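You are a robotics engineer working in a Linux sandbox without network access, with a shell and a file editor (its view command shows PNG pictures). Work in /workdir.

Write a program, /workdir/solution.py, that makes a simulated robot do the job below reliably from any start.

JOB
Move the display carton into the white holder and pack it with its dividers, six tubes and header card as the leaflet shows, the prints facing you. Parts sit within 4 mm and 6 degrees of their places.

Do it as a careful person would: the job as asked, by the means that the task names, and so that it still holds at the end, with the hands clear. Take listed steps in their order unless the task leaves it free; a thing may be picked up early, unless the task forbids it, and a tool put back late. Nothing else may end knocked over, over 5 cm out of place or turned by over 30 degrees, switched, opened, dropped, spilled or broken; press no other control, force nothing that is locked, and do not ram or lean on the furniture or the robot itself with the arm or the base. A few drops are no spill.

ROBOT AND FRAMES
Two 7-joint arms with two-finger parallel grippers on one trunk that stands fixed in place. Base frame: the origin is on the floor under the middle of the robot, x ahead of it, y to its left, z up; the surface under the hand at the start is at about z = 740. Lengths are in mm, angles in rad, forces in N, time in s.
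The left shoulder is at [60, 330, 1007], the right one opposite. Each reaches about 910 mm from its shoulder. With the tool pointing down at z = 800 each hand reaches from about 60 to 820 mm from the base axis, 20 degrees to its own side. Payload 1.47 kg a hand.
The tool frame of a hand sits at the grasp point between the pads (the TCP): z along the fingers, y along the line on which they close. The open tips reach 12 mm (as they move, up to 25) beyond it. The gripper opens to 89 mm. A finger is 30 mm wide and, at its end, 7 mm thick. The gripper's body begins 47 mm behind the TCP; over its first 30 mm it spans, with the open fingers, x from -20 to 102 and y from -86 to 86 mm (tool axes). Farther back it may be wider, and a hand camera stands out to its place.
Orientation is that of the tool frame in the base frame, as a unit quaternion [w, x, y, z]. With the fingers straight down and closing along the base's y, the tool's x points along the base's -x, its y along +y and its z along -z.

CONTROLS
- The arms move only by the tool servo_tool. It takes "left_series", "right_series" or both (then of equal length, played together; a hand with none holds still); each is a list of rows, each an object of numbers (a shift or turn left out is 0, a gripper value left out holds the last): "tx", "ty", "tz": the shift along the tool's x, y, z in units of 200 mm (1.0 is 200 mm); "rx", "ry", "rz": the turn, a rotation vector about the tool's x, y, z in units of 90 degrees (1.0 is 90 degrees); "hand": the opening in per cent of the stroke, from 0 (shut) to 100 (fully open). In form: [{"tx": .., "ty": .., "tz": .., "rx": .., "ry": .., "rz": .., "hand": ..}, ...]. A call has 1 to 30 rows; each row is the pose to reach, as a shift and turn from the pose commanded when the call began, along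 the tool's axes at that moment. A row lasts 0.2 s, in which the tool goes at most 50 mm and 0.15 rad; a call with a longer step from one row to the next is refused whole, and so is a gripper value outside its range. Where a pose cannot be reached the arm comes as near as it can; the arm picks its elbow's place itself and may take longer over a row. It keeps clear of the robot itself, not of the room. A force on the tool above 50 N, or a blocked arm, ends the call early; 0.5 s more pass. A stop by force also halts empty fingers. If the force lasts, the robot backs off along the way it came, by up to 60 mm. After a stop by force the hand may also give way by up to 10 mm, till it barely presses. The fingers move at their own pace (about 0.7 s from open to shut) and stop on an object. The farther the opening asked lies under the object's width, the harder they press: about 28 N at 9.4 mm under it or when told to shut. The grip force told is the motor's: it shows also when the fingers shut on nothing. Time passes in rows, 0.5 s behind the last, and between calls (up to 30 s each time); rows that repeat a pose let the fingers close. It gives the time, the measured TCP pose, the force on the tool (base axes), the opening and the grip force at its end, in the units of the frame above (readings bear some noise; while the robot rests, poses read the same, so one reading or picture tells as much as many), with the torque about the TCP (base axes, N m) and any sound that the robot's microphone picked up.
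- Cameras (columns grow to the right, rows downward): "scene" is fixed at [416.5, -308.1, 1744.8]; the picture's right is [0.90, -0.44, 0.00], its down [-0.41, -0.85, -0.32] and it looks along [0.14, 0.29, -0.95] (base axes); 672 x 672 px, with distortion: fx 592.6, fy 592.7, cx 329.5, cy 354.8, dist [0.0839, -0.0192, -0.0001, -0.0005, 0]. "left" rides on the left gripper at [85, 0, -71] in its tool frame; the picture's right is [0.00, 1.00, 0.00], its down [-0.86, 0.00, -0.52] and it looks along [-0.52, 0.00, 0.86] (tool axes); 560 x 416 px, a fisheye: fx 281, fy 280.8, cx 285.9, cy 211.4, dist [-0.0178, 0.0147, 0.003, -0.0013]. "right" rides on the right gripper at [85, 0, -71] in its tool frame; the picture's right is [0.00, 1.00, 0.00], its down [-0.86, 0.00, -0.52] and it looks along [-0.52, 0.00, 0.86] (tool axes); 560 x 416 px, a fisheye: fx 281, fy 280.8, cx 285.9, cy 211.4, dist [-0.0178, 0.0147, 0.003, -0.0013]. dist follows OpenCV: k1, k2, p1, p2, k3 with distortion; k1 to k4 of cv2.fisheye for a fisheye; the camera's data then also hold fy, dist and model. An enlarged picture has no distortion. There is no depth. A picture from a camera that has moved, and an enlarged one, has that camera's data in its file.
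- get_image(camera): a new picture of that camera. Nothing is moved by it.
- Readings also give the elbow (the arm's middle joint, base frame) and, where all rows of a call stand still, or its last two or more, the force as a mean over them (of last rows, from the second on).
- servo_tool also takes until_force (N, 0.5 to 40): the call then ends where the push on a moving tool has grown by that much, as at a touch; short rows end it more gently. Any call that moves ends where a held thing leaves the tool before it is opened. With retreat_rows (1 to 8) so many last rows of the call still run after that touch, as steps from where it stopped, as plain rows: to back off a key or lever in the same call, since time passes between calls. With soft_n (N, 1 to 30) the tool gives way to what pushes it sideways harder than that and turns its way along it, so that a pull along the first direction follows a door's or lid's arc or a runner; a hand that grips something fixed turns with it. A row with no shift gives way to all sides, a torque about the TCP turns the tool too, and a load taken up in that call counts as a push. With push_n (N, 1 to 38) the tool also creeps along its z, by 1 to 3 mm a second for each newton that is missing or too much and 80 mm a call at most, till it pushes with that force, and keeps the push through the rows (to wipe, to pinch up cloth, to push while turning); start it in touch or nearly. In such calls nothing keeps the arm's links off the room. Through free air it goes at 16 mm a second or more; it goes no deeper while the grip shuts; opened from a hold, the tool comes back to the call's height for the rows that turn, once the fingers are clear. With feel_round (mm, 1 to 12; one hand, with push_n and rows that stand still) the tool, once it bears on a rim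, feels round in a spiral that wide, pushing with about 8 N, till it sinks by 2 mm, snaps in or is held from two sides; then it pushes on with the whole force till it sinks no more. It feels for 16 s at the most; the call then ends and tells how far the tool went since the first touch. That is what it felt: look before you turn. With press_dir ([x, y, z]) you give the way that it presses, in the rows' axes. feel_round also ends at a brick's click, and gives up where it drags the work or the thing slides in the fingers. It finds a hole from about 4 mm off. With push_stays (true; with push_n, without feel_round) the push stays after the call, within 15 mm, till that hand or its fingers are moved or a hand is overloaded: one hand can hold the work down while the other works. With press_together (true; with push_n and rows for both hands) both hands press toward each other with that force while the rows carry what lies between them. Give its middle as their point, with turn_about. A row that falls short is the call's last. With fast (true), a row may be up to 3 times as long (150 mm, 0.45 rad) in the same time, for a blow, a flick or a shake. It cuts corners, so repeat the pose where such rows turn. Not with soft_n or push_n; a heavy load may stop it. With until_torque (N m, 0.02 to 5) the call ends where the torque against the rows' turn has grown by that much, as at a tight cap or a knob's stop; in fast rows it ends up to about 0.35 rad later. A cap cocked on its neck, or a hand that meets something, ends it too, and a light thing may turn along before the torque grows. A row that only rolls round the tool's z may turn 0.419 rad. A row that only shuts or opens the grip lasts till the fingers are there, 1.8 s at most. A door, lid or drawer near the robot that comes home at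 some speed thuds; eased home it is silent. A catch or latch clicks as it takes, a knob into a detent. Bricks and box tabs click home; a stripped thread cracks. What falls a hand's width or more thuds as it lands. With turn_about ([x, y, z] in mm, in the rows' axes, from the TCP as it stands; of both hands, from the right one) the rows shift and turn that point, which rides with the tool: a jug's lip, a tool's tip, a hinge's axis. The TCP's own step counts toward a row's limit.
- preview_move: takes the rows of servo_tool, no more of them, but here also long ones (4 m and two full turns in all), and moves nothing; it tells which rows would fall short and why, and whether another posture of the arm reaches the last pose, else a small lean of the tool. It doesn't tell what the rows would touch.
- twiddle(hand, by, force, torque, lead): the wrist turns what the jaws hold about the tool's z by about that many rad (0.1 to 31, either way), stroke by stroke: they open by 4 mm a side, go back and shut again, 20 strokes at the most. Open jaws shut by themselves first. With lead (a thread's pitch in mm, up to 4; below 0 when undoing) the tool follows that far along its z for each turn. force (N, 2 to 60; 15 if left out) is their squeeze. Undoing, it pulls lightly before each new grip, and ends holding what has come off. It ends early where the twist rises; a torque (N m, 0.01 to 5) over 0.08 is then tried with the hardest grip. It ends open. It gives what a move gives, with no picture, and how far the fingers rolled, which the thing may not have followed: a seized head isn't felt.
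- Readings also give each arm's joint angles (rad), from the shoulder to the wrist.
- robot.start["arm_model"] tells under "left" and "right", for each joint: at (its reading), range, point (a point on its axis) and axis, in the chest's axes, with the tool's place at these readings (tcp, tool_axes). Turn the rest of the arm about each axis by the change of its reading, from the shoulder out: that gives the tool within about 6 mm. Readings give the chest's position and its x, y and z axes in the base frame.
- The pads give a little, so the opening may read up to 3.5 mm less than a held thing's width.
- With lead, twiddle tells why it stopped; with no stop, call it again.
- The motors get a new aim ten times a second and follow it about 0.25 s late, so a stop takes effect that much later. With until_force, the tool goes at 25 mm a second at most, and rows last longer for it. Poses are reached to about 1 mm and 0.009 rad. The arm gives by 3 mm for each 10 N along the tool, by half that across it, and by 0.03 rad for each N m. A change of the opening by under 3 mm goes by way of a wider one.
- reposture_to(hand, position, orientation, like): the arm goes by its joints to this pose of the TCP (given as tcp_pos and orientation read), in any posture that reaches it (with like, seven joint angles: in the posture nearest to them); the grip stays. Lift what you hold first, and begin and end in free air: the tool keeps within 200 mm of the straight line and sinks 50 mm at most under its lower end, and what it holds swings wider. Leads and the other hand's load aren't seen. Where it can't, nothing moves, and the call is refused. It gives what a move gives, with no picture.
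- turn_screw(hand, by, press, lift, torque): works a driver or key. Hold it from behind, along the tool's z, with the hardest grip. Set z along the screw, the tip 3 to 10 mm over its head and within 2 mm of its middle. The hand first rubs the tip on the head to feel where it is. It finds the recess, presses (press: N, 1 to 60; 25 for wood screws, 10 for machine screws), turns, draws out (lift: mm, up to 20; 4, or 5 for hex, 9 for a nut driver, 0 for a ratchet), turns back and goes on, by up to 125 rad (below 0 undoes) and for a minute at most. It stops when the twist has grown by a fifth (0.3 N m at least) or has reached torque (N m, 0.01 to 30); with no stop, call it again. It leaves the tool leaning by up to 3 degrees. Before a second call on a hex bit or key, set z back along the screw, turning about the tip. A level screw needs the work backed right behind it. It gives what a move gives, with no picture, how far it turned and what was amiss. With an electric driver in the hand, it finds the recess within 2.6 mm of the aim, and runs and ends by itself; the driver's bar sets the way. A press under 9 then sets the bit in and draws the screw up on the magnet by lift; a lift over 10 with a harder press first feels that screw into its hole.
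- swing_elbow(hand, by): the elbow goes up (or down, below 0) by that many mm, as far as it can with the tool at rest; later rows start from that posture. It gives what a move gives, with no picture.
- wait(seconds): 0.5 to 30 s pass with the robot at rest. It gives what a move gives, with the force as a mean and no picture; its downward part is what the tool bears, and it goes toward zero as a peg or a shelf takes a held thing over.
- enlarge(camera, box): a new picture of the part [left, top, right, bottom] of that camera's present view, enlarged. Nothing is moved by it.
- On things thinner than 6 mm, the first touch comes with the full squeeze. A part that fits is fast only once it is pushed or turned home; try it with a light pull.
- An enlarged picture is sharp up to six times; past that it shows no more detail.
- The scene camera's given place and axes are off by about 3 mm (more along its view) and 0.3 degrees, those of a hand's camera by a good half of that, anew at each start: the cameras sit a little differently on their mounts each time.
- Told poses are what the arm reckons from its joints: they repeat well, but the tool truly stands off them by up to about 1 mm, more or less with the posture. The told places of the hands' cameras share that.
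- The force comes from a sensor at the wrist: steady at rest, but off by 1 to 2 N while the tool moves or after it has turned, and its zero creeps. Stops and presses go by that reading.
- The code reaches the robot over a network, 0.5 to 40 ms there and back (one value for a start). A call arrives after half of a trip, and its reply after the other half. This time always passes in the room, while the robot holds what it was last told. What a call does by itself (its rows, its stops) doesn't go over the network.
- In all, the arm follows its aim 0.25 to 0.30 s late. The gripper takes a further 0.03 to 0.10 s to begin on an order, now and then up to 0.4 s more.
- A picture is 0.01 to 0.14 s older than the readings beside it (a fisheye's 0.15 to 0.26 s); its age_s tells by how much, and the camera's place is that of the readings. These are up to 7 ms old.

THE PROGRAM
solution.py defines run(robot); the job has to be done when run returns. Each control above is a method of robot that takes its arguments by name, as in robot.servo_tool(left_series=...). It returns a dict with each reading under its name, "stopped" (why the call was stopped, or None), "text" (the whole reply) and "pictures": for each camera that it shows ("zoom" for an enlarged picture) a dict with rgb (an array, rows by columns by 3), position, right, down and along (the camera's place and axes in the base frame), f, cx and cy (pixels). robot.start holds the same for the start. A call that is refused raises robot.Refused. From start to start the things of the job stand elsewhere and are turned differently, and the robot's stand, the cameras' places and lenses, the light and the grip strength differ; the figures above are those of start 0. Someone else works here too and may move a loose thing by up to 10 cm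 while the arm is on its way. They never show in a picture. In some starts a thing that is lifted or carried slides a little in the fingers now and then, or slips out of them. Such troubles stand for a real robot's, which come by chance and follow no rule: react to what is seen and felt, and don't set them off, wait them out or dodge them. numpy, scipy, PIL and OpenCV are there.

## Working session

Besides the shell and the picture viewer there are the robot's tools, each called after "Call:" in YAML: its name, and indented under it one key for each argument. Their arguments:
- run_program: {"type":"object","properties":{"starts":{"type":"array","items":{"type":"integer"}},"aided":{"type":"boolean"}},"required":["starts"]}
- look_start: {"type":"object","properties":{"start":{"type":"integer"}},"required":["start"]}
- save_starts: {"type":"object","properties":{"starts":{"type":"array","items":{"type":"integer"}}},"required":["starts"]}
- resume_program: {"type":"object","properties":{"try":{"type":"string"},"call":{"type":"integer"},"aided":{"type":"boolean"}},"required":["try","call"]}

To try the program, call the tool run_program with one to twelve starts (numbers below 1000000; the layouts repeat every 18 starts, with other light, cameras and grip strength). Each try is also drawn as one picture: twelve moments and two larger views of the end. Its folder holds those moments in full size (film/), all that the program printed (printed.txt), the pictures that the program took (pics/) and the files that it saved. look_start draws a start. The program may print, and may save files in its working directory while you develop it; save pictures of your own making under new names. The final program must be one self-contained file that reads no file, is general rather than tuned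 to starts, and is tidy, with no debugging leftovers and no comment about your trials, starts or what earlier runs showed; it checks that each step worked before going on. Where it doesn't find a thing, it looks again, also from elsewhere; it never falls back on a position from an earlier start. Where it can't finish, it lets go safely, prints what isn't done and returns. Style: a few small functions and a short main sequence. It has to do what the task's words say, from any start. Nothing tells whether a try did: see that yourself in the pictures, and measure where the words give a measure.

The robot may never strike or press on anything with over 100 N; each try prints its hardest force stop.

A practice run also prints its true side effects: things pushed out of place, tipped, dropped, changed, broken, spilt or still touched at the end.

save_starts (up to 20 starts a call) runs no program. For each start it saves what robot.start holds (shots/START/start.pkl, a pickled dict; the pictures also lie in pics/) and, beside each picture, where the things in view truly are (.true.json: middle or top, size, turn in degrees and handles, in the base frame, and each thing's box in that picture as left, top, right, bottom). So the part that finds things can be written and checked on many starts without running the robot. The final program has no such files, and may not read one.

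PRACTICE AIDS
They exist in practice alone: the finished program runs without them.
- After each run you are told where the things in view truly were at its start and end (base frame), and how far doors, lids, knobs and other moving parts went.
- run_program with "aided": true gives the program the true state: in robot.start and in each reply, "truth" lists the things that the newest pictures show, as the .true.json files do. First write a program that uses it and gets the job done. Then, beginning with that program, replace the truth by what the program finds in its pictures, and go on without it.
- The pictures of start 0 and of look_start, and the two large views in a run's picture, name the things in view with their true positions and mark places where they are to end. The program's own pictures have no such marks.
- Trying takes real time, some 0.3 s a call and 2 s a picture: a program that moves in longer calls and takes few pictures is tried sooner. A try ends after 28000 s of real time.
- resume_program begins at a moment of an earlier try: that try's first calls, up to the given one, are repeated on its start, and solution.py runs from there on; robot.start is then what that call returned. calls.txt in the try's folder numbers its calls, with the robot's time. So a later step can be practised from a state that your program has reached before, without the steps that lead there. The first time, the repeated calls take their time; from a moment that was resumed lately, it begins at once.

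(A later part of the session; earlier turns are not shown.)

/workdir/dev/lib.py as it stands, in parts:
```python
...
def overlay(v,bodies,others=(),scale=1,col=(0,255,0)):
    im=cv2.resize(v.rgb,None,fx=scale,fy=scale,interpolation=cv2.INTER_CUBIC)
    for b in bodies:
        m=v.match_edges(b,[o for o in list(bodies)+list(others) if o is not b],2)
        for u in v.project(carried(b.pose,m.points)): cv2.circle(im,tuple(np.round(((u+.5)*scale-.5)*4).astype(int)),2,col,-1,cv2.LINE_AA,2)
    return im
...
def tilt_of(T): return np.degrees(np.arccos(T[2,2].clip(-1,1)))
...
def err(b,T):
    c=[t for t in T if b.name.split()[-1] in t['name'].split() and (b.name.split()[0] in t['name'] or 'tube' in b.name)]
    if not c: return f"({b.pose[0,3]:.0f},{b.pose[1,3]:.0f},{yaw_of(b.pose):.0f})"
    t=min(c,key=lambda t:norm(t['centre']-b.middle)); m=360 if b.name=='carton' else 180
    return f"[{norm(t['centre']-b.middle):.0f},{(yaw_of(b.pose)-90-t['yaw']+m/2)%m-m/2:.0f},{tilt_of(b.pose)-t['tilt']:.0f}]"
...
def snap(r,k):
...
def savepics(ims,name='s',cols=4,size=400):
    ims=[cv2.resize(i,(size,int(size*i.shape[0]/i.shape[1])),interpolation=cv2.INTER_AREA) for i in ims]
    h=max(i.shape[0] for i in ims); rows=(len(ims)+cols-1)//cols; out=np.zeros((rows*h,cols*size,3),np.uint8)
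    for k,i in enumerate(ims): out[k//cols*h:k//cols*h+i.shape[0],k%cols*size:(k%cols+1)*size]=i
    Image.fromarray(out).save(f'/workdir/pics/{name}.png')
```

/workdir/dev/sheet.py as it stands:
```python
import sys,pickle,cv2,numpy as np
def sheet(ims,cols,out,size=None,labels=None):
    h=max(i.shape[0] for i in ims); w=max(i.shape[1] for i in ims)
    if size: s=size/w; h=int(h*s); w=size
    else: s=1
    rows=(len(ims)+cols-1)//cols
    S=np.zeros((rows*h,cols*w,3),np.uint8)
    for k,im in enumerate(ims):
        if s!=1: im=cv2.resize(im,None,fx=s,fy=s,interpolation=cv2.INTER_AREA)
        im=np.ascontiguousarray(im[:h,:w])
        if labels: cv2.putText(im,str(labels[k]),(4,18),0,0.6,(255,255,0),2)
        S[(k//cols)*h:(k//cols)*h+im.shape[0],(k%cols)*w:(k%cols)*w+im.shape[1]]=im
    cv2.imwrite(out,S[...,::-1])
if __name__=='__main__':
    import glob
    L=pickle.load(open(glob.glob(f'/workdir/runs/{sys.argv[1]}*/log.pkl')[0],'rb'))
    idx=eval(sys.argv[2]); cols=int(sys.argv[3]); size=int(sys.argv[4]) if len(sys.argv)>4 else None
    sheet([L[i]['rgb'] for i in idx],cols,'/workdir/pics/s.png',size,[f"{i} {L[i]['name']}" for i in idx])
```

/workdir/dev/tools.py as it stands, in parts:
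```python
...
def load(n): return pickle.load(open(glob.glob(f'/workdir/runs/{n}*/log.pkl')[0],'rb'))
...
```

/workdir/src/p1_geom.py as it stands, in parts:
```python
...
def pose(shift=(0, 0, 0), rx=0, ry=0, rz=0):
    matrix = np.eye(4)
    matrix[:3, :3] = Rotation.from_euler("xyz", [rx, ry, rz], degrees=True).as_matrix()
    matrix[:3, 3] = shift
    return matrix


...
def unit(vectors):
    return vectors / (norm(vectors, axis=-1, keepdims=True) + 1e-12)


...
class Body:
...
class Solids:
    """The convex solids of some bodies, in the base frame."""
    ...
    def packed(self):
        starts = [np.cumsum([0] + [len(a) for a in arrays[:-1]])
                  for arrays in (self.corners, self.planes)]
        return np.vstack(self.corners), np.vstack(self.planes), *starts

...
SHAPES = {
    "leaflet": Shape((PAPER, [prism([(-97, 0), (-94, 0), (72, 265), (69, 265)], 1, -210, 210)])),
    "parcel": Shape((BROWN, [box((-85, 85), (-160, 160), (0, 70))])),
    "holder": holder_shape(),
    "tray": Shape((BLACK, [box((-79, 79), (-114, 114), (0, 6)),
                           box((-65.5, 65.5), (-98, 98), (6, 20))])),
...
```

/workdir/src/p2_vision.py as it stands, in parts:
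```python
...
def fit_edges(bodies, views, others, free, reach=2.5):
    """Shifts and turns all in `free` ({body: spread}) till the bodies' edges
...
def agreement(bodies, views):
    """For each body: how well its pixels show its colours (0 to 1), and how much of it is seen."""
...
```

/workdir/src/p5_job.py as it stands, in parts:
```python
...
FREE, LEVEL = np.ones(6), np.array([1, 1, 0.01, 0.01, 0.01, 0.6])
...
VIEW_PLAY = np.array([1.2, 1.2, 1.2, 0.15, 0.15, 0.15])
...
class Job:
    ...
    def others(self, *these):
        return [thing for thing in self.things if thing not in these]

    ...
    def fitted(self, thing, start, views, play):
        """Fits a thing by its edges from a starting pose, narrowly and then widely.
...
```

View /workdir/pics/s.png

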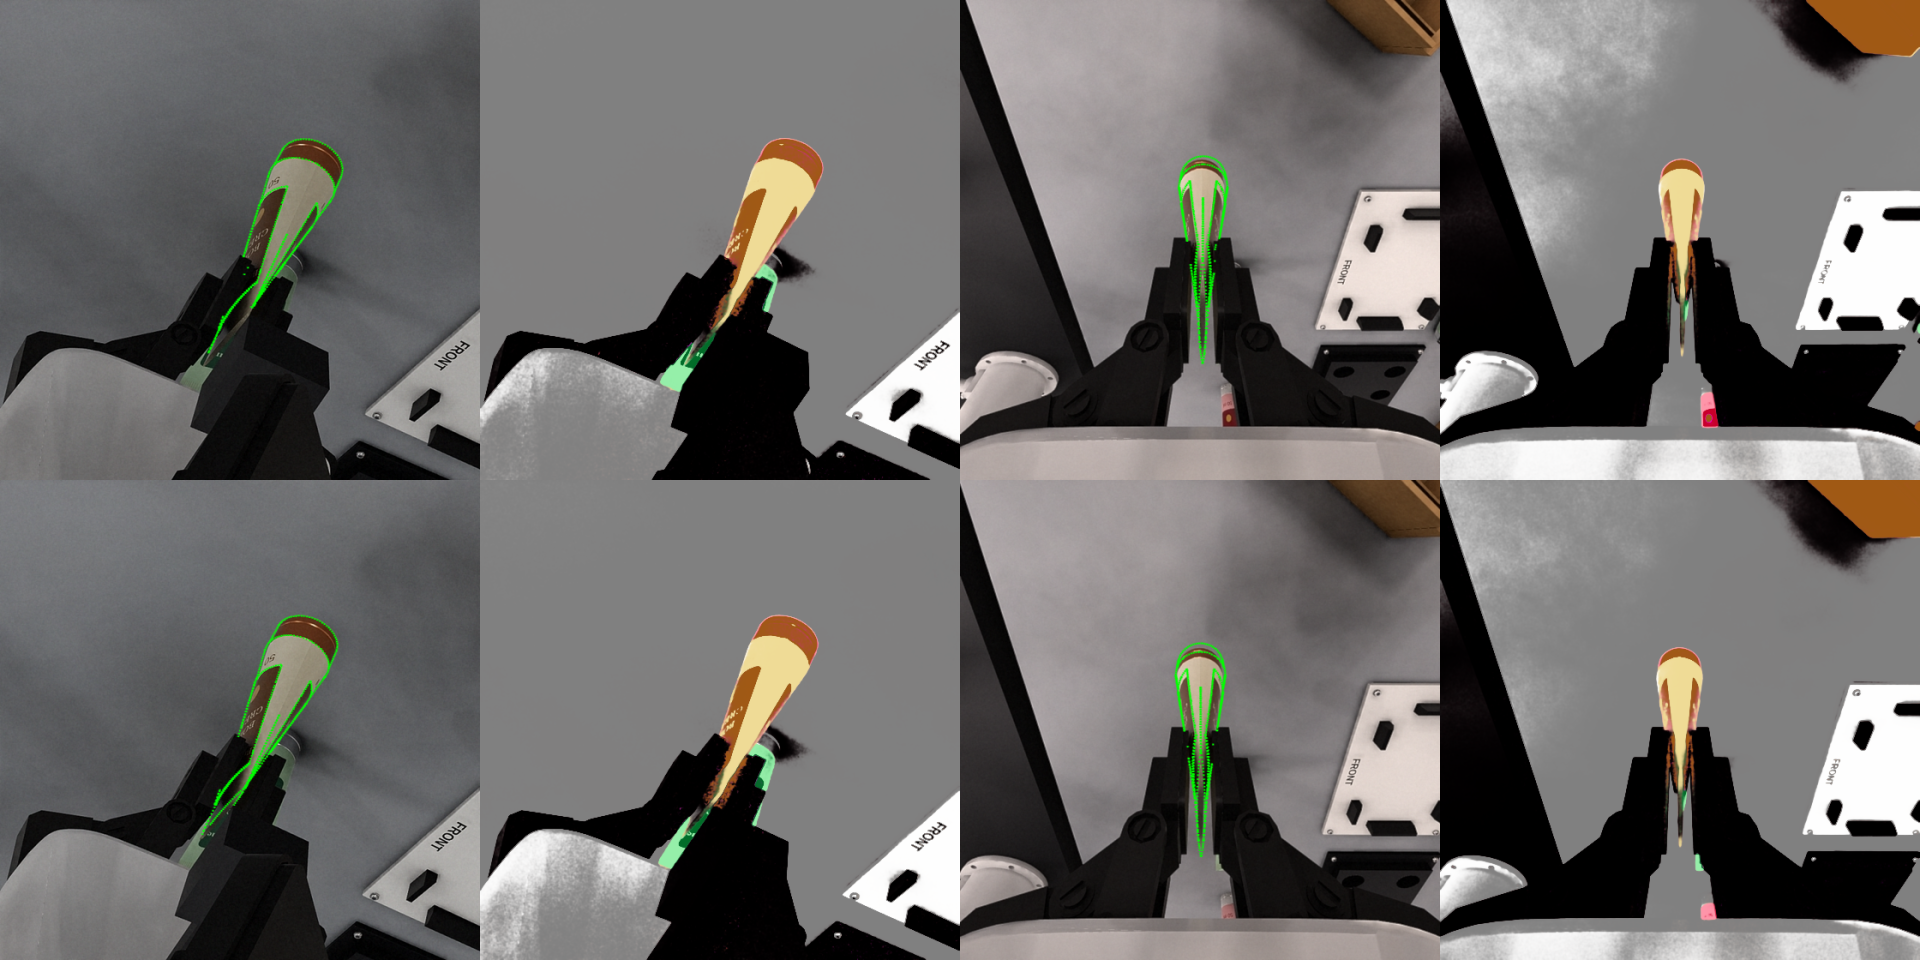

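```bash
cd /workdir/dev; export OMP_NUM_THREADS=1 OPENBLAS_NUM_THREADS=1; ls ../runs | tr '\n' ' '; cat > t71.py <<'E'
exec(open('lib.py').read())
out=[]
for d in sorted(glob.glob('/workdir/runs/01[5-9]*')+glob.glob('/workdir/runs/02*')):
    try: S=pickle.load(open(d+'/snaps.pkl','rb'))
    except Exception: continue
    for k,s in enumerate(S):
        if len(s['views'])!=2 or s['views'][0]['meta'].get('model')=='fisheye': continue
        b=Body(SHAPES[s['name']],s['before'],s['name'])
        if Solids([b]).packed[0][:,2].min()<790: continue
        H=[p for n,p in s['others'] if n=='holder'][0]; R=[p for n,p in s['others'] if n=='rack'][0]
        if norm((b.middle-H[:3,3])[:2])<120 or norm((b.middle-R[:3,3])[:2])<100: continue
        ds=sorted(norm(v['pose'][:3,3]-b.middle) for v in s['views'])
        b.pose=s['after']
        out.append((d.split('/')[-1],k,s['name'],ds[1]>220)); print(out[-1],np.round(ds),err(b,s['truth']))
pickle.dump(out,open('held.pkl','wb'))
E
python t71.py | tail -150
```

```text
002_start6 003_start9 004_start9 006_start9 007_start9 008_start36 008_start37 008_start38 008_start39 008_start40 008_start41 008_start42 008_start43 008_start44 008_start45 008_start46 008_start47 009_start48 009_start49 009_start50 009_start51 009_start52 009_start53 010_start57 011_start57 011_start59 012_start55 012_start61 012_start64 012_start69 013_start56 013_start74 013_start75 013_start77 014_start80 014_start84 014_start85 014_start88 014_start92 014_start93 014_start95 014_start99 018_start109 018_start124 018_start137 018_start138 018_start147 018_start150 018_start151 018_start17 018_start19 018_start2 018_start26 018_start32 019_start162 019_start164 019_start166 019_start168 019_start170 019_start171 019_start173 019_start174 019_start175 019_start176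 019_start178 019_start179 020_start200 020_start201 020_start202 020_start203 020_start204 020_start205 020_start206 020_start207 021_start208 021_start209 021_start210 021_start211 021_start212 021_start213 021_start214 021_start215 022_start216 022_start217 022_start218 022_start219 022_start221 022_start222 022_start230 022_start231 ('019_start162', 33, 'cream tube', np.True_) [ 53. 555.] [1,0,-0]
('019_start162', 63, 'pink tube', np.False_) [ 27. 130.] [1,0,-0]
('019_start164', 33, 'pink tube', np.True_) [ 54. 415.] [1,1,0]
('019_start166', 62, 'pink tube', np.True_) [ 18. 597.] [1,0,0]
('019_start168', 33, 'green tube', np.True_) [ 54. 547.] [1,-1,0]
('019_start168', 63, 'pink tube', np.False_) [ 28. 130.] [1,-1,-1]
('019_start170', 34, 'pink tube', np.True_) [ 54. 627.] [1,-0,0]
('019_start170', 37, 'green tube', np.True_) [ 54. 779.] [1,0,0]
('019_start173', 64, 'green tube', np.False_) [ 54. 130.] [1,-0,-0]
('019_start173', 68, 'pink tube', np.False_) [ 55. 129.] [3,0,0]
('019_start173', 69, 'pink tube', np.False_) [ 54. 129.] [2,0,0]
('019_start174', 33, 'green tube', np.True_) [ 56. 447.] [1,-0,0]
('019_start174', 36, 'cream tube', np.True_) [ 54. 594.] [0,0,-0]
('019_start174', 39, 'green tube', np.True_) [ 54. 782.] [1,-0,0]
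('019_start175', 33, 'pink tube', np.True_) [ 54. 446.] [3,-0,0]
('019_start175', 36, 'cream tube', np.True_) [ 54. 631.] [3,-0,-0]
('019_start176', 60, 'green tube', np.False_) [ 48. 130.] [1,-0,-0]
('019_start176', 66, 'pink tube', np.False_) [ 54. 130.] [24,-26,18]
('019_start176', 69, 'pink tube', np.False_) [ 54. 130.] [0,0,-0]
('019_start178', 33, 'green tube', np.True_) [ 55. 340.] [1,0,-0]
('019_start178', 39, 'carton', np.True_) [ 82. 686.] [1,-0,0]
('019_start179', 33, 'pink tube', np.True_) [ 54. 474.] [1,-0,0]
('019_start179', 36, 'green tube', np.True_) [ 55. 809.] [1,0,0]
('020_start200', 33, 'pink tube', np.True_) [ 53. 417.] [3,-1,0]
('020_start200', 54, 'short divider', np.False_) [ 38. 114.] [0,-0,0]
('020_start203', 33, 'green tube', np.True_) [ 54. 824.] [1,-0,1]
('020_start204', 33, 'green tube', np.True_) [ 55. 547.] [3,-0,1]
('020_start205', 33, 'pink tube', np.True_) [ 54. 365.] [2,-1,0]
('020_start206', 33, 'pink tube', np.True_) [ 54. 629.] [1,-0,1]
('020_start206', 36, 'green tube', np.True_) [ 54. 818.] [2,0,-0]
('021_start208', 33, 'pink tube', np.True_) [ 54. 572.] [2,0,0]
('021_start208', 36, 'green tube', np.True_) [ 54. 722.] [3,-0,1]
('021_start210', 33, 'green tube', np.True_) [ 54. 446.] [1,-0,-0]
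('021_start210', 36, 'cream tube', np.True_) [ 54. 592.] [2,-0,-0]
('021_start210', 39, 'green tube', np.True_) [ 54. 743.] [1,-0,0]
('021_start210', 53, 'short divider', np.False_) [ 26. 118.] [1,0,-0]
('021_start211', 33, 'pink tube', np.True_) [ 54. 481.] [2,-0,0]
('021_start211', 36, 'cream tube', np.True_) [ 55. 627.] [0,-0,1]
('021_start211', 51, 'short divider', np.False_) [ 20. 118.] [1,-0,-1]
('021_start212', 33, 'pink tube', np.True_) [ 54. 529.] [2,-0,0]
('021_start213', 33, 'green tube', np.False_) [ 23. 130.] [1,-0,0]
('021_start213', 34, 'green tube', np.True_) [ 55. 441.] [1,-0,1]
('021_start214', 33, 'green tube', np.True_) [ 54. 339.] [1,0,1]
('021_start215', 33, 'pink tube', np.True_) [ 54. 470.] [2,-0,1]
('021_start215', 36, 'green tube', np.True_) [ 54. 807.] [2,-0,2]
('021_start215', 48, 'short divider', np.False_) [ 39. 116.] [0,0,-0]
('022_start216', 33, 'cream tube', np.True_) [ 54. 522.] [2,-1,1]
('022_start217', 33, 'cream tube', np.True_) [ 55. 308.] [11,-0,3]
('022_start217', 34, 'cream tube', np.True_) [ 47. 308.] [13,0,-3]
('022_start217', 35, 'cream tube', np.True_) [ 46. 309.] [12,1,-2]
('022_start217', 36, 'cream tube', np.True_) [ 47. 308.] [12,0,-3]
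('022_start217', 37, 'cream tube', np.True_) [ 46. 309.] [14,0,-2]
('022_start217', 38, 'cream tube', np.True_) [ 46. 309.] [13,-0,-2]
('022_start217', 39, 'cream tube', np.True_) [ 46. 307.] [15,0,-3]
('022_start217', 51, 'long divider', np.False_) [ 81. 109.] [1,-0,-0]
('022_start218', 33, 'pink tube', np.True_) [ 54. 416.] [2,0,1]
('022_start218', 45, 'long divider', np.False_) [ 80. 109.] [0,0,-0]
('022_start219', 40, 'long divider', np.False_) [ 80. 108.] [1,-0,0]
('022_start221', 33, 'green tube', np.True_) [ 54. 822.] [1,-0,-0]
('022_start221', 41, 'carton', np.True_) [ 57. 677.] [1,-0,0]
('022_start221', 42, 'carton', np.True_) [ 59. 677.] [2,-0,-1]
('022_start221', 52, 'long divider', np.False_) [ 81. 109.] [1,-0,1]
('022_start222', 33, 'green tube', np.True_) [ 55. 547.] [2,-0,1]
('022_start222', 45, 'long divider', np.False_) [ 80. 109.] [1,-0,0]
('022_start230', 33, 'pink tube', np.True_) [ 54. 529.] [1,-0,-0]
('022_start230', 47, 'long divider', np.False_) [ 81. 109.] [0,0,0]
('022_start231', 33, 'green tube', np.False_) [ 23. 130.] [1,-0,-0]
('022_start231', 34, 'green tube', np.True_) [ 54. 440.] [1,-0,-0]
('022_start231', 43, 'long divider', np.False_) [104. 109.] [9,-1,-2]
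('022_start231', 44, 'long divider', np.False_) [101. 108.] [4,0,125]
```

```bash
cd /workdir/dev; export OMP_NUM_THREADS=1 OPENBLAS_NUM_THREADS=1; cat > t72.py <<'E'
exec(open('lib.py').read())
H=[h for h in pickle.load(open('held.pkl','rb')) if h[3]]
half=int(sys.argv[1])
def e3(b,T):
    c=[t for t in T if b.name.split()[-1] in t['name'].split()]
    t=min(c,key=lambda t:norm(t['centre']-b.middle)); return f"{norm(b.middle-t['centre']):4.1f}/{tilt_of(b.pose)-t['tilt']:4.1f}"
for r,k,name,_ in H[half::2]:
    job,b,V,s=snap(r,k); V.sort(key=lambda v:norm(v.pose[:3,3]-b.middle)); start=b.pose; line=f'{r} {k} {name[:6]} prior {e3(b,s["truth"])}'
    ang=np.degrees(np.arccos(unit(V[0].eye-b.middle)@unit(V[1].eye-b.middle)))
    q,_=job.fitted(b,start,V,FREE); line+=f' ang {ang:.0f} both {q:.2f} {e3(b,s["truth"])}'
    q,_=job.fitted(b,start,V[:1],FREE); line+=f' own {q:.2f} {e3(b,s["truth"])}'
    b.pose=start; sh=fit_edges([b],V,job.others(b),{b:3*FREE,V[1]:VIEW_PLAY},4); q=sh+agreement([b]+job.others(b),V)[b][0]; line+=f' joint {q:.2f} {e3(b,s["truth"])}'
    print(line,flush=True)
E
python t72.py 0 > o0.txt & python t72.py 1 > o1.txt; wait; sort o0.txt o1.txt
```

```text
019_start162 33 cream  prior  0.8/-0.7 ang 71 both 1.29  1.1/-0.3 own 1.38  0.8/-0.1 joint 1.40  0.5/-0.2
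019_start164 33 pink t prior  0.8/ 0.3 ang 23 both 1.24  0.7/ 0.3 own 1.46  0.8/ 0.5 joint 1.53  0.8/ 0.4
019_start166 62 pink t prior  0.6/ 0.5 ang 113 both 1.37  0.9/ 0.4 own 1.38  1.8/ 0.8 joint 1.46  1.6/ 0.6
019_start168 33 green  prior  1.2/ 0.1 ang 45 both 1.31  1.2/ 0.6 own 1.29  2.5/ 0.8 joint 1.40  2.2/ 0.7
019_start170 34 pink t prior  1.5/ 0.2 ang 75 both 1.42  0.6/ 0.0 own 1.31  1.3/ 0.3 joint 1.41  0.7/ 0.1
019_start170 37 green  prior  0.5/ 0.1 ang 103 both 1.52  0.5/ 0.2 own 1.35  1.3/ 0.7 joint 1.53  0.6/ 0.1
019_start174 33 green  prior  2.8/ 0.0 ang 43 both 1.41  0.6/ 0.2 own 1.38  1.1/ 0.3 joint 1.45  1.2/ 0.3
019_start174 36 cream  prior  1.0/-0.7 ang 32 both 1.56  0.4/-0.0 own 1.41  0.8/-0.3 joint 1.55  1.0/-0.2
019_start174 39 green  prior  1.5/ 0.2 ang 102 both 1.51  0.9/ 0.2 own 1.42  0.4/ 0.3 joint 1.53  0.5/ 0.1
019_start175 33 pink t prior  1.1/ 0.3 ang 26 both 1.47  2.6/ 0.5 own 1.46  1.9/ 0.2 joint 1.49  2.2/ 0.3
019_start175 36 cream  prior  1.6/-1.0 ang 72 both 1.35  2.7/-0.4 own 1.26  2.1/-0.4 joint 1.37  2.9/-0.5
019_start178 33 green  prior  1.4/-0.7 ang 38 both 1.46  1.1/-0.2 own 1.33  0.9/-0.3 joint 1.47  1.0/-0.3
019_start178 39 carton prior  1.7/-0.9 ang 93 both 1.68  0.7/ 0.3 own 1.83  0.7/ 0.1 joint 1.83  0.6/ 0.1
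019_start179 33 pink t prior  1.3/-0.8 ang 25 both 1.54  0.7/ 0.1 own 1.46  0.8/-0.2 joint 1.56  0.8/-0.2
019_start179 36 green  prior  0.7/ 0.1 ang 98 both 1.54  1.0/ 0.5 own 1.31  0.8/ 0.6 joint 1.58  0.3/ 0.4
020_start200 33 pink t prior  0.7/-0.8 ang 22 both 1.20  2.7/ 0.2 own 1.38  2.0/-0.2 joint 1.48  2.0/-0.4
020_start203 33 green  prior  0.9/ 0.2 ang 81 both 1.33  1.0/ 0.5 own 1.33  1.0/ 0.5 joint 1.33  1.0/ 0.5
020_start204 33 green  prior  1.7/ 0.2 ang 44 both 1.20  2.9/ 0.7 own 1.24  2.9/ 0.7 joint 1.31  2.2/ 0.6
020_start205 33 pink t prior  2.5/ 0.1 ang 18 both 1.15  2.3/ 0.4 own 1.44  2.3/ 0.4 joint 1.50  2.7/ 0.5
020_start206 33 pink t prior  0.8/ 0.3 ang 34 both 1.41  1.5/ 0.8 own 1.34  1.4/ 0.5 joint 1.44  1.1/ 0.2
020_start206 36 green  prior  1.5/-1.0 ang 99 both 1.54  1.7/-0.2 own 1.27  1.4/-0.4 joint 1.55  1.0/-0.4
021_start208 33 pink t prior  1.0/ 0.2 ang 31 both 1.25  1.5/ 0.4 own 1.40  1.6/ 0.5 joint 1.51  1.4/ 0.3
021_start208 36 green  prior  0.5/ 0.1 ang 77 both 1.29  3.3/ 1.1 own 1.30  0.5/ 0.7 joint 1.44  0.6/ 0.6
021_start210 33 green  prior  0.7/-0.9 ang 43 both 1.46  1.2/-0.5 own 1.35  1.0/-0.4 joint 1.46  1.0/-0.4
021_start210 36 cream  prior  1.0/-0.9 ang 69 both 1.29  2.0/-0.1 own 1.19  1.3/-0.3 joint 1.34  1.1/-0.3
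021_start210 39 green  prior  1.7/ 0.1 ang 76 both 1.27  1.5/ 0.3 own 1.40  2.0/ 0.4 joint 1.34  1.5/ 0.0
021_start211 33 pink t prior  0.7/ 0.3 ang 45 both 1.41  1.5/ 0.1 own 1.46  1.1/ 0.2 joint 1.55  1.2/ 0.2
021_start211 36 cream  prior  0.5/ 0.1 ang 76 both 1.34  0.4/ 1.1 own 1.36  1.1/ 0.4 joint 1.39  1.1/ 0.4
021_start212 33 pink t prior  0.7/ 0.1 ang 38 both 1.35  1.6/ 0.4 own 1.35  1.6/ 0.4 joint 1.35  1.6/ 0.4
021_start213 34 green  prior  1.1/-0.7 ang 46 both 1.36  1.4/ 0.7 own 1.33  1.2/-0.6 joint 1.40  0.6/-0.2
021_start214 33 green  prior  0.6/ 0.1 ang 37 both 1.38  0.7/ 0.6 own 1.30  1.3/ 0.7 joint 1.45  1.3/ 0.8
021_start215 33 pink t prior  0.8/ 0.3 ang 44 both 1.40  1.8/ 0.5 own 1.45  1.1/ 0.4 joint 1.54  1.3/ 0.4
021_start215 36 green  prior  0.6/ 0.1 ang 104 both 1.35  1.5/ 1.5 own 1.40  0.9/ 0.9 joint 1.57  0.6/ 0.6
022_start216 33 cream  prior  0.9/ 0.0 ang 28 both 1.24  1.7/ 0.8 own 1.34  1.6/ 0.4 joint 1.51  1.5/ 0.3
022_start217 33 cream  prior  1.0/ 0.3 ang 13 both 1.14 10.6/ 3.2 own 1.38  0.8/ 0.2 joint 1.48  0.7/ 0.2
022_start217 34 cream  prior 10.7/-2.9 ang 17 both 1.16 12.9/-2.7 own 1.39  2.0/-0.9 joint 1.50  1.3/-0.5
022_start217 35 cream  prior 12.6/-1.6 ang 17 both 1.19 11.7/-1.8 own 1.37  2.4/-0.8 joint 1.49  1.2/-0.1
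022_start217 36 cream  prior 11.7/-3.0 ang 17 both 1.22 11.6/-2.8 own 1.37  2.1/-1.6 joint 1.50  1.3/-1.1
022_start217 37 cream  prior 11.9/-2.8 ang 17 both 1.13 13.7/-2.3 own 1.39  2.1/-1.5 joint 1.50  1.3/-1.1
022_start217 38 cream  prior 13.8/-2.8 ang 17 both 1.15 13.4/-2.3 own 1.39  2.7/-1.4 joint 1.49  1.7/-0.8
022_start217 39 cream  prior 13.7/-2.7 ang 18 both 1.11 15.0/-2.5 own 1.38  2.8/-0.7 joint 1.49  1.8/-0.1
022_start218 33 pink t prior  0.7/-0.8 ang 22 both 1.22  2.2/ 0.9 own 1.38  1.2/-0.4 joint 1.47  0.9/-0.6
022_start221 33 green  prior  1.0/-0.8 ang 81 both 1.29  1.4/-0.2 own 1.29  1.4/-0.2 joint 1.29  1.4/-0.2
022_start221 41 carton prior  5.9/-1.9 ang 51 both 1.56  1.4/ 0.4 own 1.65  0.7/ 0.5 joint 1.21  5.0/-1.5
022_start221 42 carton prior  2.0/-0.9 ang 52 both 1.59  2.0/-0.7 own 1.71  1.0/ 0.1 joint 1.75  0.9/ 0.2
022_start222 33 green  prior  3.7/ 0.1 ang 44 both 1.23  1.7/ 0.5 own 1.22  0.3/ 0.2 joint 1.33  0.7/ 0.2
022_start230 33 pink t prior  0.8/-0.9 ang 38 both 1.34  0.6/-0.3 own 1.34  0.6/-0.3 joint 1.34  0.6/-0.3
022_start231 34 green  prior  1.9/-1.8 ang 46 both 1.32  0.7/-0.3 own 1.34  0.6/-0.4 joint 1.42  1.0/-0.3
```

```bash
cd /workdir; grep -n "see#4[0-9] \|see#5[0-5] \|MISHAP\|grasp\|PLAN\|PUT\|LET" runs/022_start231/dbg.txt | sed 's/  */ /g' | cut -c1-220 | sed -n 8,50p; cd dev;  export OMP_NUM_THREADS=1 OPENBLAS_NUM_THREADS=1; cat > t73.py <<'E'
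exec(open('lib.py').read())
ims=[]
for r,k in eval(sys.argv[1]):
    job,b,V,s=snap(r,k); b.pose=s['after']
    print(r,k,len(V),[ (t['name'],np.round(t['centre'],1),round(t['yaw']),round(t['tilt'])) for t in s['truth'] if b.name.split()[-1] in t['name']][:6])
    for v in V:
        ims+=[overlay(v,[b],job.others(b))]
savepics(ims,cols=4,size=480)
E
python t73.py "[('022_start231',45)]"
```

```text
67:[112 220s] MISHAP practice drop
68:[112 220s] LET GO
75:[138 246s] see#40 long divider ok [0.49, 1.22, 0.89, 0.89, 1.65, 1.6, 1.71, 1.6, 1.34, 1.39] [743.9 224.6 747.6] y-0.4 t64.4 moved 1054.0/64.4 ERR[ 1.3 0.8 -0. ] y-0.4 t0.4
76:[138 246s] PLAN 1->1 L+ long divider c432 w3 [743.9 224.6 747.6] y-0.4 t64.4 lean 18/0 cpu 4
78:[145 285s] see#41 long divider ok [1.75, 1.58] [744.2 225.7 747. ] y0.1 t64.3 moved 1.1/0.5 ERR[ 1.5 1.6 -0.6] y0.1 t0.3
80:[151 295s] grasp left gap 12.9 extra 0.2 F [0.2, 0.8, 6.6]
83:[163 313s] see#42 long divider ok [1.22, 1.49] [ 398.6 -169. 819. ] y179.3 t148.8 moved 29.4/179.8 ERR[ -0.3 -12.6 -3.5] y-0.7 t114.8
87:[175 336s] see#43 long divider ok [1.41, 1.57] [ 398.7 -170.7 927.9] y178.3 t113.2 moved 4.4/179.1 ERR[ 0.3 -0.6 -8.5] y-0.7 t-1.8
91:[184 354s] see#44 long divider ok [1.47, 1.55] [ 398.1 -160.4 927.9] y179.1 t151.1 moved 11.3/179.5 ERR[ 0.3 2.2 -3.1] y0.1 t125.1
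93:[186 358s] MISHAP the long divider is not steady in the hand
94:[186 358s] PUT AWAY
95:[186 358s] LET GO
103:[213 392s] see#45 long divider FAIL [0.27, 1.2, 1.24, 1.22, 1.26, 1.27, 1.01, 1.19, 1.43, 1.49] [704.4 4.2 754.1] y-0.6 t1.5 moved 1031.5/1.6 ERR[306.8 170.3 14.1] y0.4 t1.5
104:[213 392s] see#46 long divider FAIL [0.27, 1.22, 1.13, 1.15, 1.23, 1.26, 1.29, 1.34, 1.31, 1.3] [643.4 20.5 750.9] y179.3 t89.9 moved 987.1/179.5 ERR[270.4 186.2 -13.1] y0.3 t89.9
105:[213 392s] see#47 long divider FAIL [0.27, 1.2, 1.22, 1.24, 1.23, 1.22, 1.23, 1.22, 1.32, 1.48] [680.4 -1.7 747.7] y-5.3 t3.5 moved 1011.9/6.4 ERR[284.8 163.7 7.7] y-4.3 t3.5
108:[219 428s] see#48 long divider FAIL [0.27, 1.26, 1.38, 1.34, 1.31, 1.28, 1.28, 1.34, 1.31] [675.9 -8.4 750.8] y-0.2 t90.0 moved 976.4/90.0 ERR[254.9 157.7 -13.2] y0.8 t90.0
109:[219 428s] see#49 long divider FAIL [0.27, 1.19, 1.24, 1.26, 1.29, 1.34, 1.36, 1.4, 1.55] [696.1 9.1 753.5] y-0.9 t0.8 moved 1025.8/1.2 ERR[298.9 175.4 13.5] y0.1 t0.8
110:[219 428s] see#50 long divider FAIL [0.27, 1.2, 1.35, 1.37, 1.35, 1.4, 1.44, 1.37, 1.29, 1.32] [690.7 5.7 764.6] y-179.7 t118.6 moved 990.0/179.1 ERR[272.6 171.8 -10.9] y1.3 t118.6
113:[224 462s] see#51 long divider FAIL [0.27, 1.19, 1.24, 1.22, 1.27, 1.24, 1.38, 1.42, 1.33, 1.4] [703.9 4.8 754.3] y-179.6 t0.1 moved 1031.8/179.6 ERR[306.9 170.9 14.3] y1.4 t0.1
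114:[224 462s] see#52 long divider FAIL [0.27, 1.19, 1.18, 1.17, 1.29, 1.34, 1.27, 1.29, 1.43] [696.6 -2.1 749.6] y180.0 t4.4 moved 1024.5/180.0 ERR[301.5 163.9 9.5] y1.0 t4.4
115:[224 462s] see#53 long divider FAIL [0.27, 1.2, 1.22, 1.19, 1.28, 1.27, 1.28, 1.26, 1.31, 1.32] [659. -7.3 750.9] y178.6 t90.0 moved 997.5/179.0 ERR[286. 158.1 -13.1] y-0.4 t90.0
116:[224 462s] MISHAP no way to get at the long divider
117:[224 462s] LET GO
123:[247 512s] see#54 long divider FAIL [0.26, 1.19, 1.23, 1.31, 1.31, 1.3, 1.28, 1.43, 1.27, 1.31] [675.2 -6.8 750.9] y179.8 t90.0 moved 976.0/179.8 ERR[254.2 159.3 -13.1] y0.8 t90.0
124:[247 512s] see#55 long divider FAIL [0.26, 1.19, 1.28, 1.26, 1.3, 1.34, 1.27, 1.27, 1.34, 1.4] [643.1 -5.7 750.9] y-1.2 t90.0 moved 986.6/90.0 ERR[270.1 159.8 -13.1] y-0.2 t90.0
134:[258 584s] MISHAP no way to get at the long divider
135:[258 584s] LET GO
143:[281 633s] PLAN 1->None L long divider c539 w0 [691.7 -8.5 754.5] y-179.7 t7.6 -> [691.7 36.5 754.5] y-179.7 t7.6 lean 42/42 cpu 14
150:[298 687s] PLAN 1->1 L+ long divider c342 w3 [693.1 34.9 754. ] y-179.7 t3.8 lean 29/0 cpu 3
154:[314 714s] MISHAP the fingers missed the long divider
155:[314 714s] LET GO
174:[350 809s] MISHAP no way to get at the long divider
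175:[350 809s] LET GO
182:[373 858s] MISHAP no way to get at the long divider
183:[373 858s] LET GO
185:[373 858s] LET GO
022_start231 45 12 [('long divider', array([ 397., -166.,  764.]), 89, 0), ('short divider', array([696., 316., 770.]), -90, 5), ('short divider', array([696., 224., 770.]), -90, 5)]
```

View /workdir/pics/s.png

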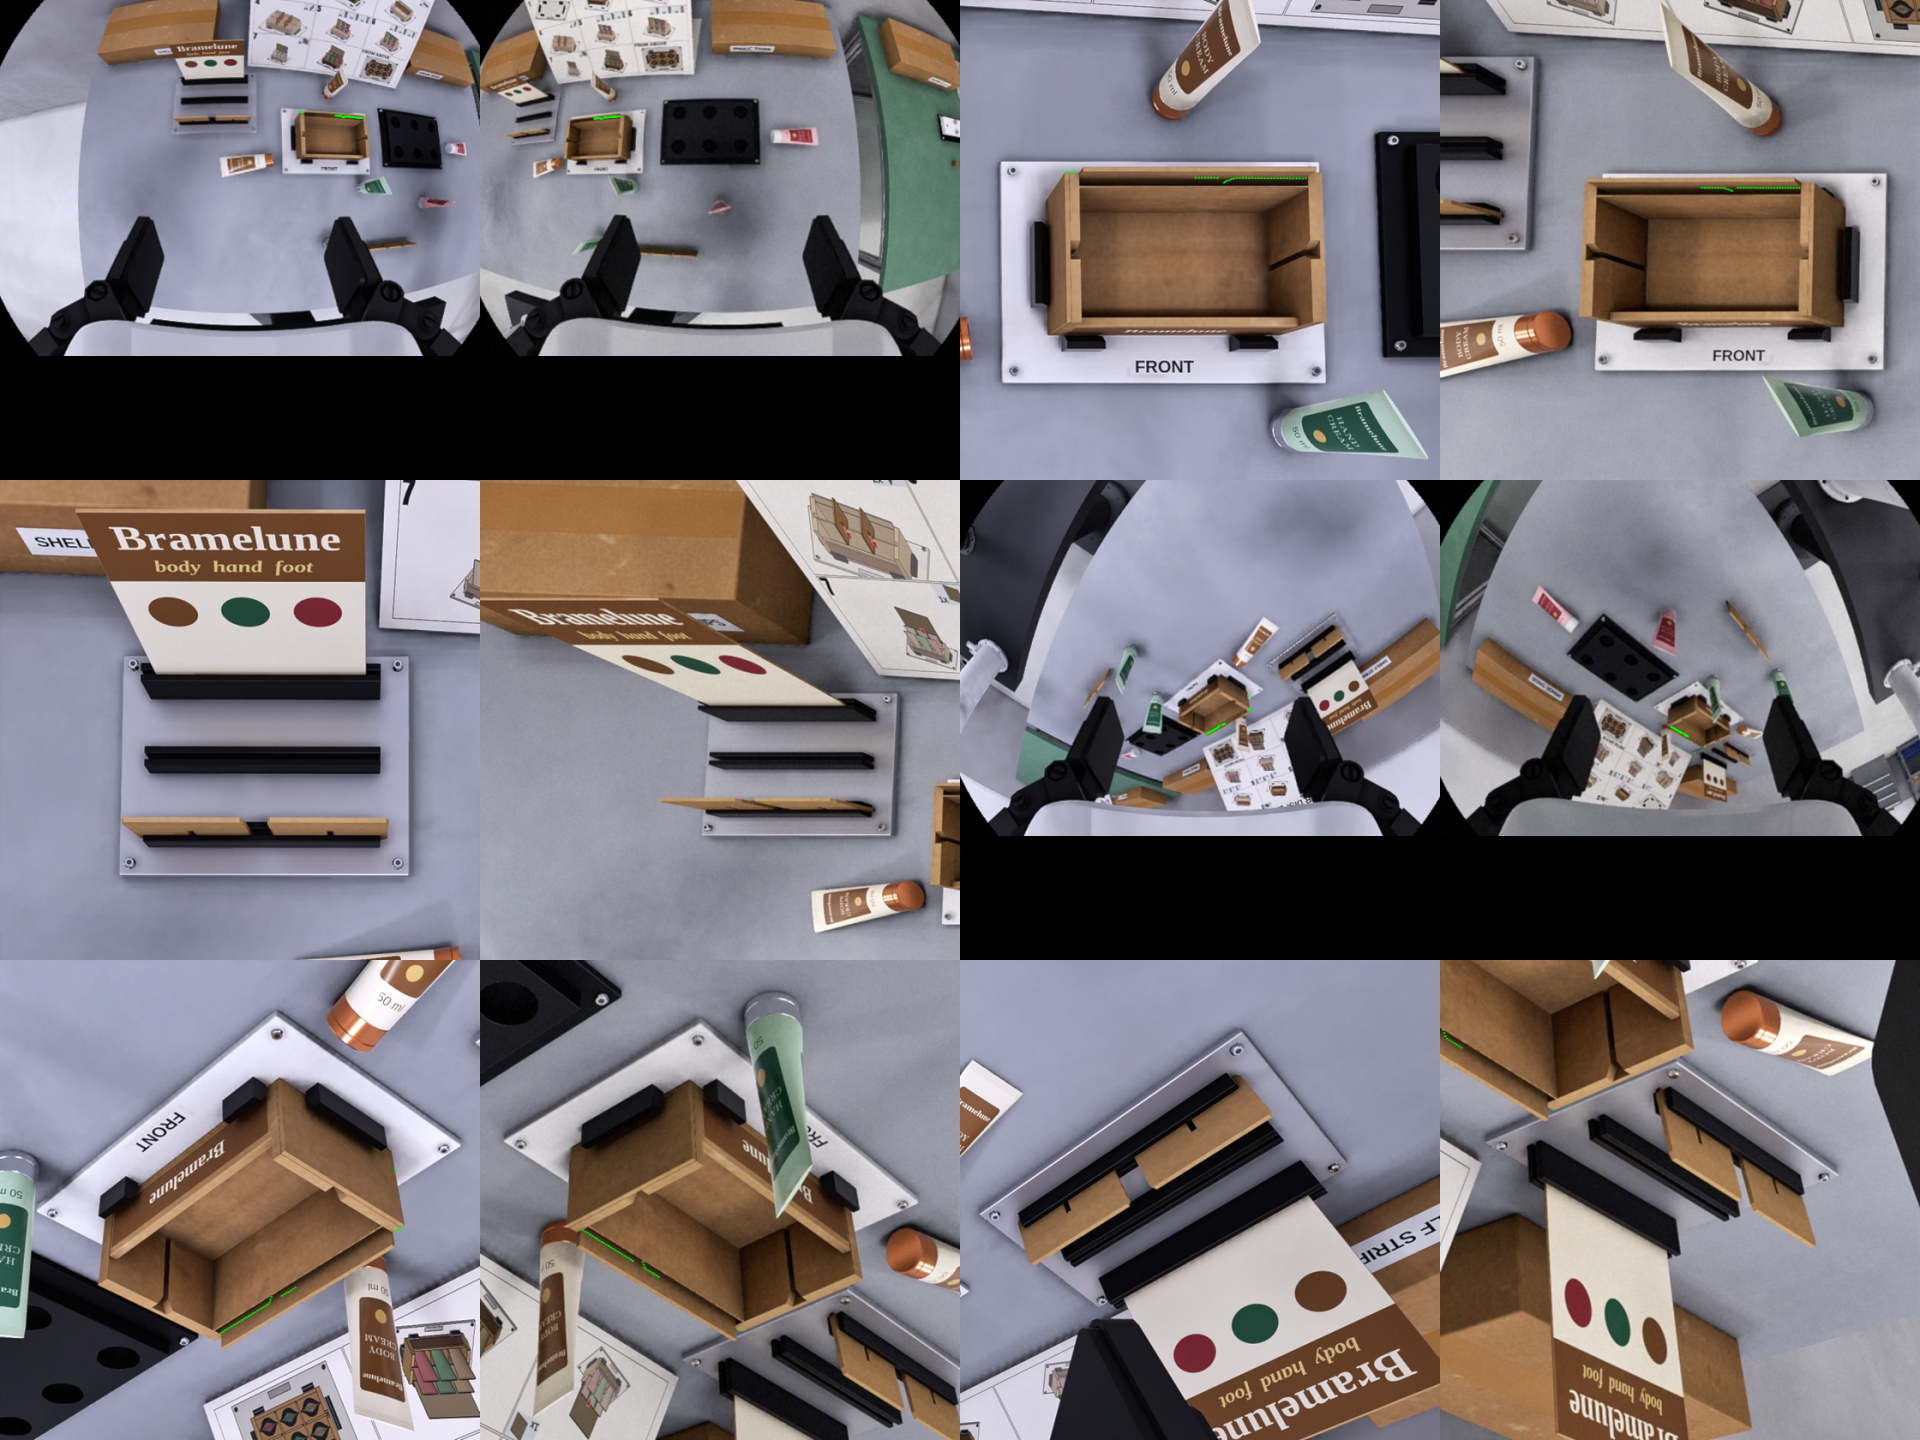

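```bash
cd /workdir/dev; export OMP_NUM_THREADS=1 OPENBLAS_NUM_THREADS=1; python t73.py "[('022_start231',42),('022_start231',43),('022_start231',44)]"
```

```text
022_start231 42 2 [('long divider', array([ 399., -144.,  802.]), 90, 34), ('short divider', array([696., 316., 770.]), -90, 5), ('short divider', array([696., 224., 770.]), -90, 5)]
022_start231 43 2 [('long divider', array([ 398., -148.,  927.]), 89, 115), ('short divider', array([696., 316., 770.]), -90, 5), ('short divider', array([696., 224., 770.]), -90, 5)]
022_start231 44 2 [('long divider', array([ 398., -151.,  910.]), 89, 26), ('short divider', array([696., 316., 770.]), -90, 5), ('short divider', array([696., 224., 770.]), -90, 5)]
```

View /workdir/pics/s.png

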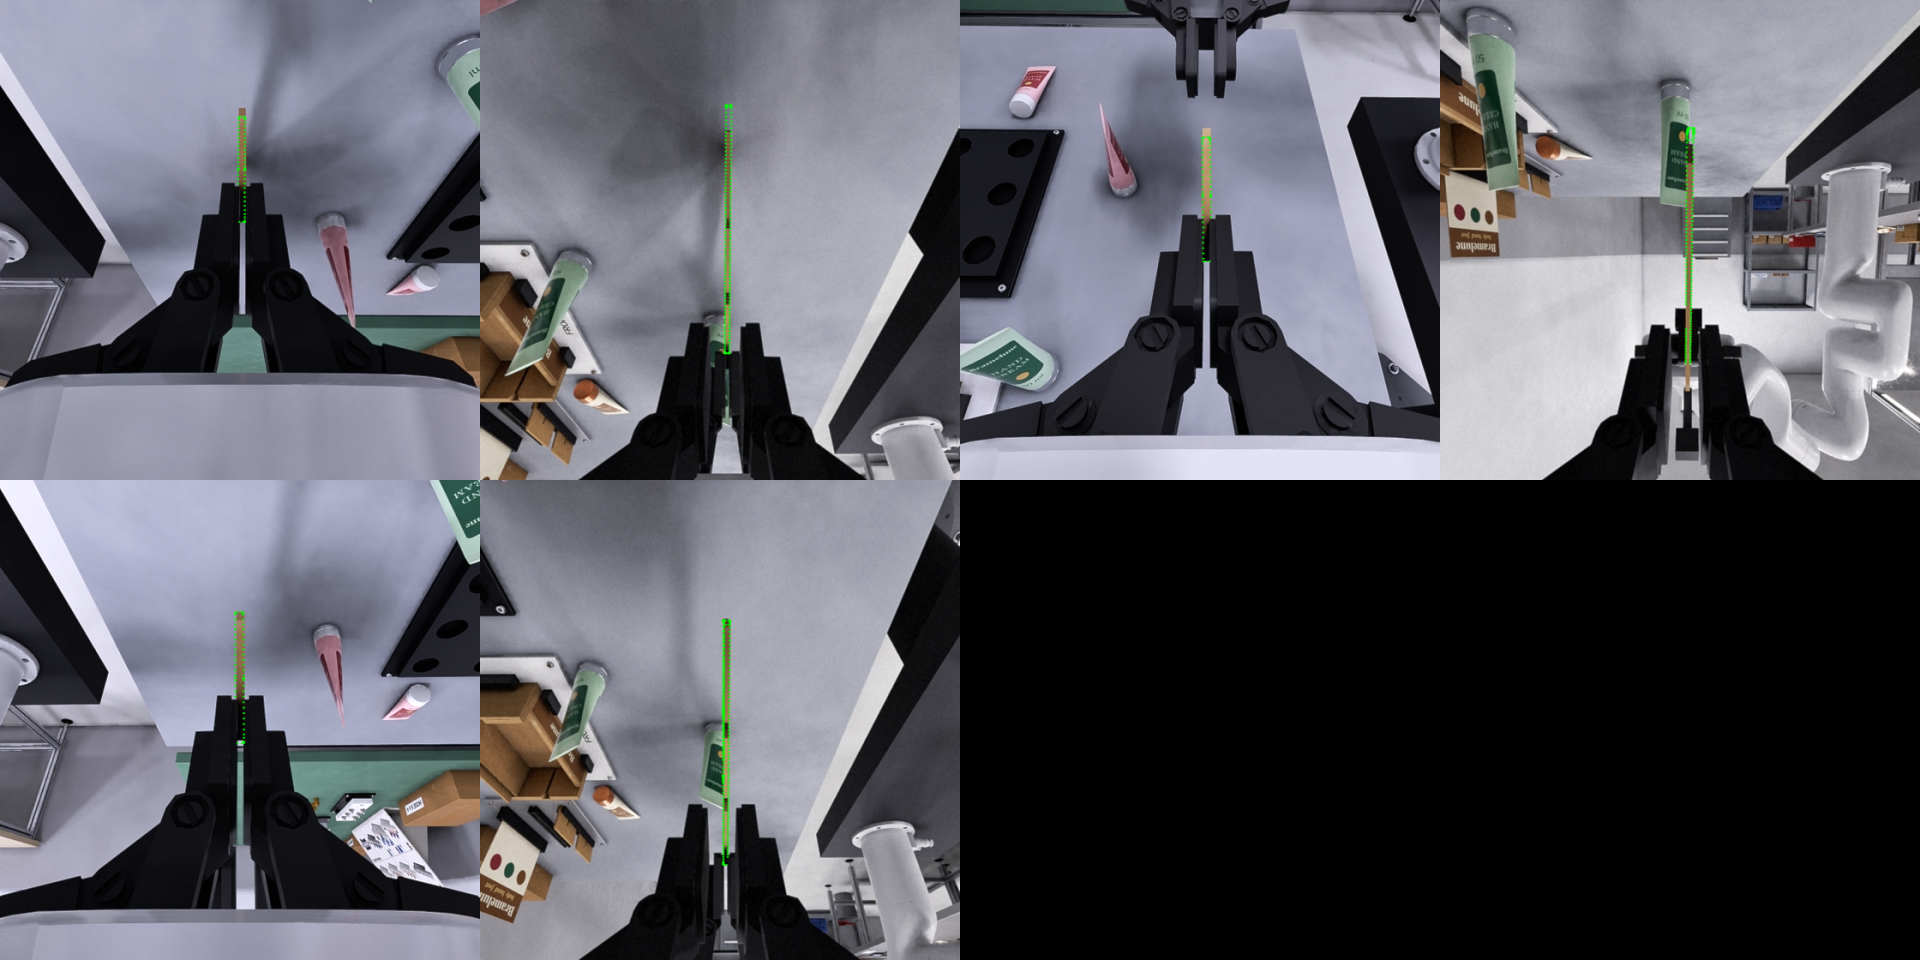

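```bash
cd /workdir; grep -v "see#[0-9] \|see#[12][0-9] " runs/022_start221/dbg.txt | sed 's/  */ /g' | cut -c1-200 | sed -n 12,75p
```

```text
[35 104s] route left [935, 990, 993, 982, 928]
[43 113s] see#33 green tube ok [1.29, 1.22] [467.1 411.8 815.4] y89.7 t0.8 moved 1.0/1.0 ERR[-1.3 0. -0.6] y-0.3 t-0.2
[50 128s] see#34 green tube ok [1.42] [468.8 411.3 739. ] y89.9 t0.0 moved 0.9/0.1 ERR[-0.2 0.3 -1. ] y-0.1 t0.0
[50 128s] PLAN 0->0 L carton c6 w10 [354.5 185.3 740. ] y155.1 t0.0 lean 0/0 cpu 2
[50 128s] route left [927, 903, 877]
[55 136s] see#35 carton ok [1.46, 1.22] [354.9 184.6 740. ] y155.2 t0.0 moved 0.8/0.0 ERR[-0.1 0.6 -0. ] y0.2 t0.0
[58 139s] misfit 0 71.36
[61 145s] grasp left gap 9.9 extra 0.8 F [-0.2, 0.0, 0.1]
[62 148s] route left [876, 931, 981]
[64 151s] FORCED DROP carton 0
[65 152s] sound: thud
[66 153s] MISHAP practice drop
[66 153s] LET GO
[67 154s] SURVEY
[67 154s] route left [981, 1173]
[69 158s] route right [1095, 1173]
[76 162s] route left [1172, 1095]
[77 166s] route right [1173, 1095]
[84 171s] low [('carton', 0.21, 72521)] GONE ['carton']
[84 171s] see#36 carton ok [1.45, 1.7, 1.42, 1.71] [252. 182.6 740. ] y168.8 t0.0 moved 802.8/168.8 ERR[0. 0.6 0. ] y-0.2 t0.0
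[84 171s] PLAN 0->0 R carton c22 w10 [252. 182.6 740. ] y168.8 t0.0 lean 12/12 cpu 0
[85 185s] MISHAP no clear way
[85 185s] LET GO
[85 185s] SURVEY
[85 185s] route left [1094, 1173]
[86 189s] route right [1094, 1173]
[94 196s] route left [1172, 1095]
[95 199s] route right [1173, 1095]
[102 204s] see#37 carton ok [1.45, 1.73, 1.46, 1.73] [252.1 182.9 740. ] y168.8 t0.0 moved 802.9/168.8 ERR[0.1 0.9 0. ] y-0.2 t0.0
[102 204s] PLAN 0->0 R carton c27 w10 [252.1 182.9 740. ] y168.8 t0.0 lean 0/0 cpu 0
[103 217s] MISHAP no clear way
[103 217s] LET GO
[103 217s] SURVEY
[103 217s] route left [1094, 1173]
[104 221s] route right [1095, 1173]
[112 228s] route left [1172, 1095]
[113 231s] route right [1174, 1095]
[120 236s] see#38 carton ok [1.47, 1.72, 1.47, 1.73] [252. 182.7 740. ] y168.8 t0.0 moved 802.8/168.8 ERR[-0. 0.7 0. ] y-0.2 t0.0
[120 236s] PLAN 0->0 R carton c28 w10 [252. 182.7 740. ] y168.8 t0.0 lean 12/12 cpu 0
[121 250s] MISHAP no clear way
[121 250s] LET GO
[121 250s] SURVEY
[121 250s] route left [1094, 1173]
[122 254s] route right [1094, 1173]
[130 260s] route left [1172, 1095]
[131 263s] route right [1173, 1095]
[138 268s] see#39 carton ok [1.45, 1.73, 1.44, 1.72] [251.9 183.1 740. ] y168.8 t0.0 moved 802.9/168.8 ERR[-0.1 1. -0. ] y-0.2 t0.0
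[138 268s] PLAN 0->0 R carton c30 w10 [251.9 183.1 740. ] y168.8 t0.0 lean 12/12 cpu 0
[139 284s] route right [1095, 955, 930, 875]
[146 293s] see#40 carton ok [1.63, 1.36] [250.8 183.9 740. ] y169.0 t0.0 moved 1.4/0.2 ERR[-1.2 1.9 0. ] y-0.0 t0.0
[149 295s] misfit 0 95.05
[152 302s] grasp right gap 9.9 extra 0.7 F [0.4, 1.0, 2.1]
[153 304s] MISHAP no clear way
[153 304s] PUT AWAY
[153 304s] route right [877, 932, 940, 929, 874]
[161 315s] see#41 carton ok [1.56, 1.12] [ 321.5 -349.3 808.2] y89.8 t2.4 moved 7.2/2.5 ERR[-1.1 0.1 -0.8] y-0.2 t0.4
[165 319s] see#42 carton ok [1.59, 1.1] [ 326.3 -348.3 814.2] y89.9 t0.3 moved 0.2/0.3 ERR[-0.8 -0.5 -1.8] y-0.1 t-0.7
[169 332s] LET GO
[170 334s] SURVEY
[170 334s] route right [955, 1173]
[172 337s] route left [1094, 1173]
[179 342s] route left [1172, 1095]
[180 346s] route right [1173, 1095]
[187 350s] see#43 carton ok [1.71, 1.4, 1.7, 1.41] [ 327.4 -348.1 740. ] y89.9 t0.0 moved 880.9/89.9 ERR[-0.6 0.9 -0. ] y-0.1 t0.0
```

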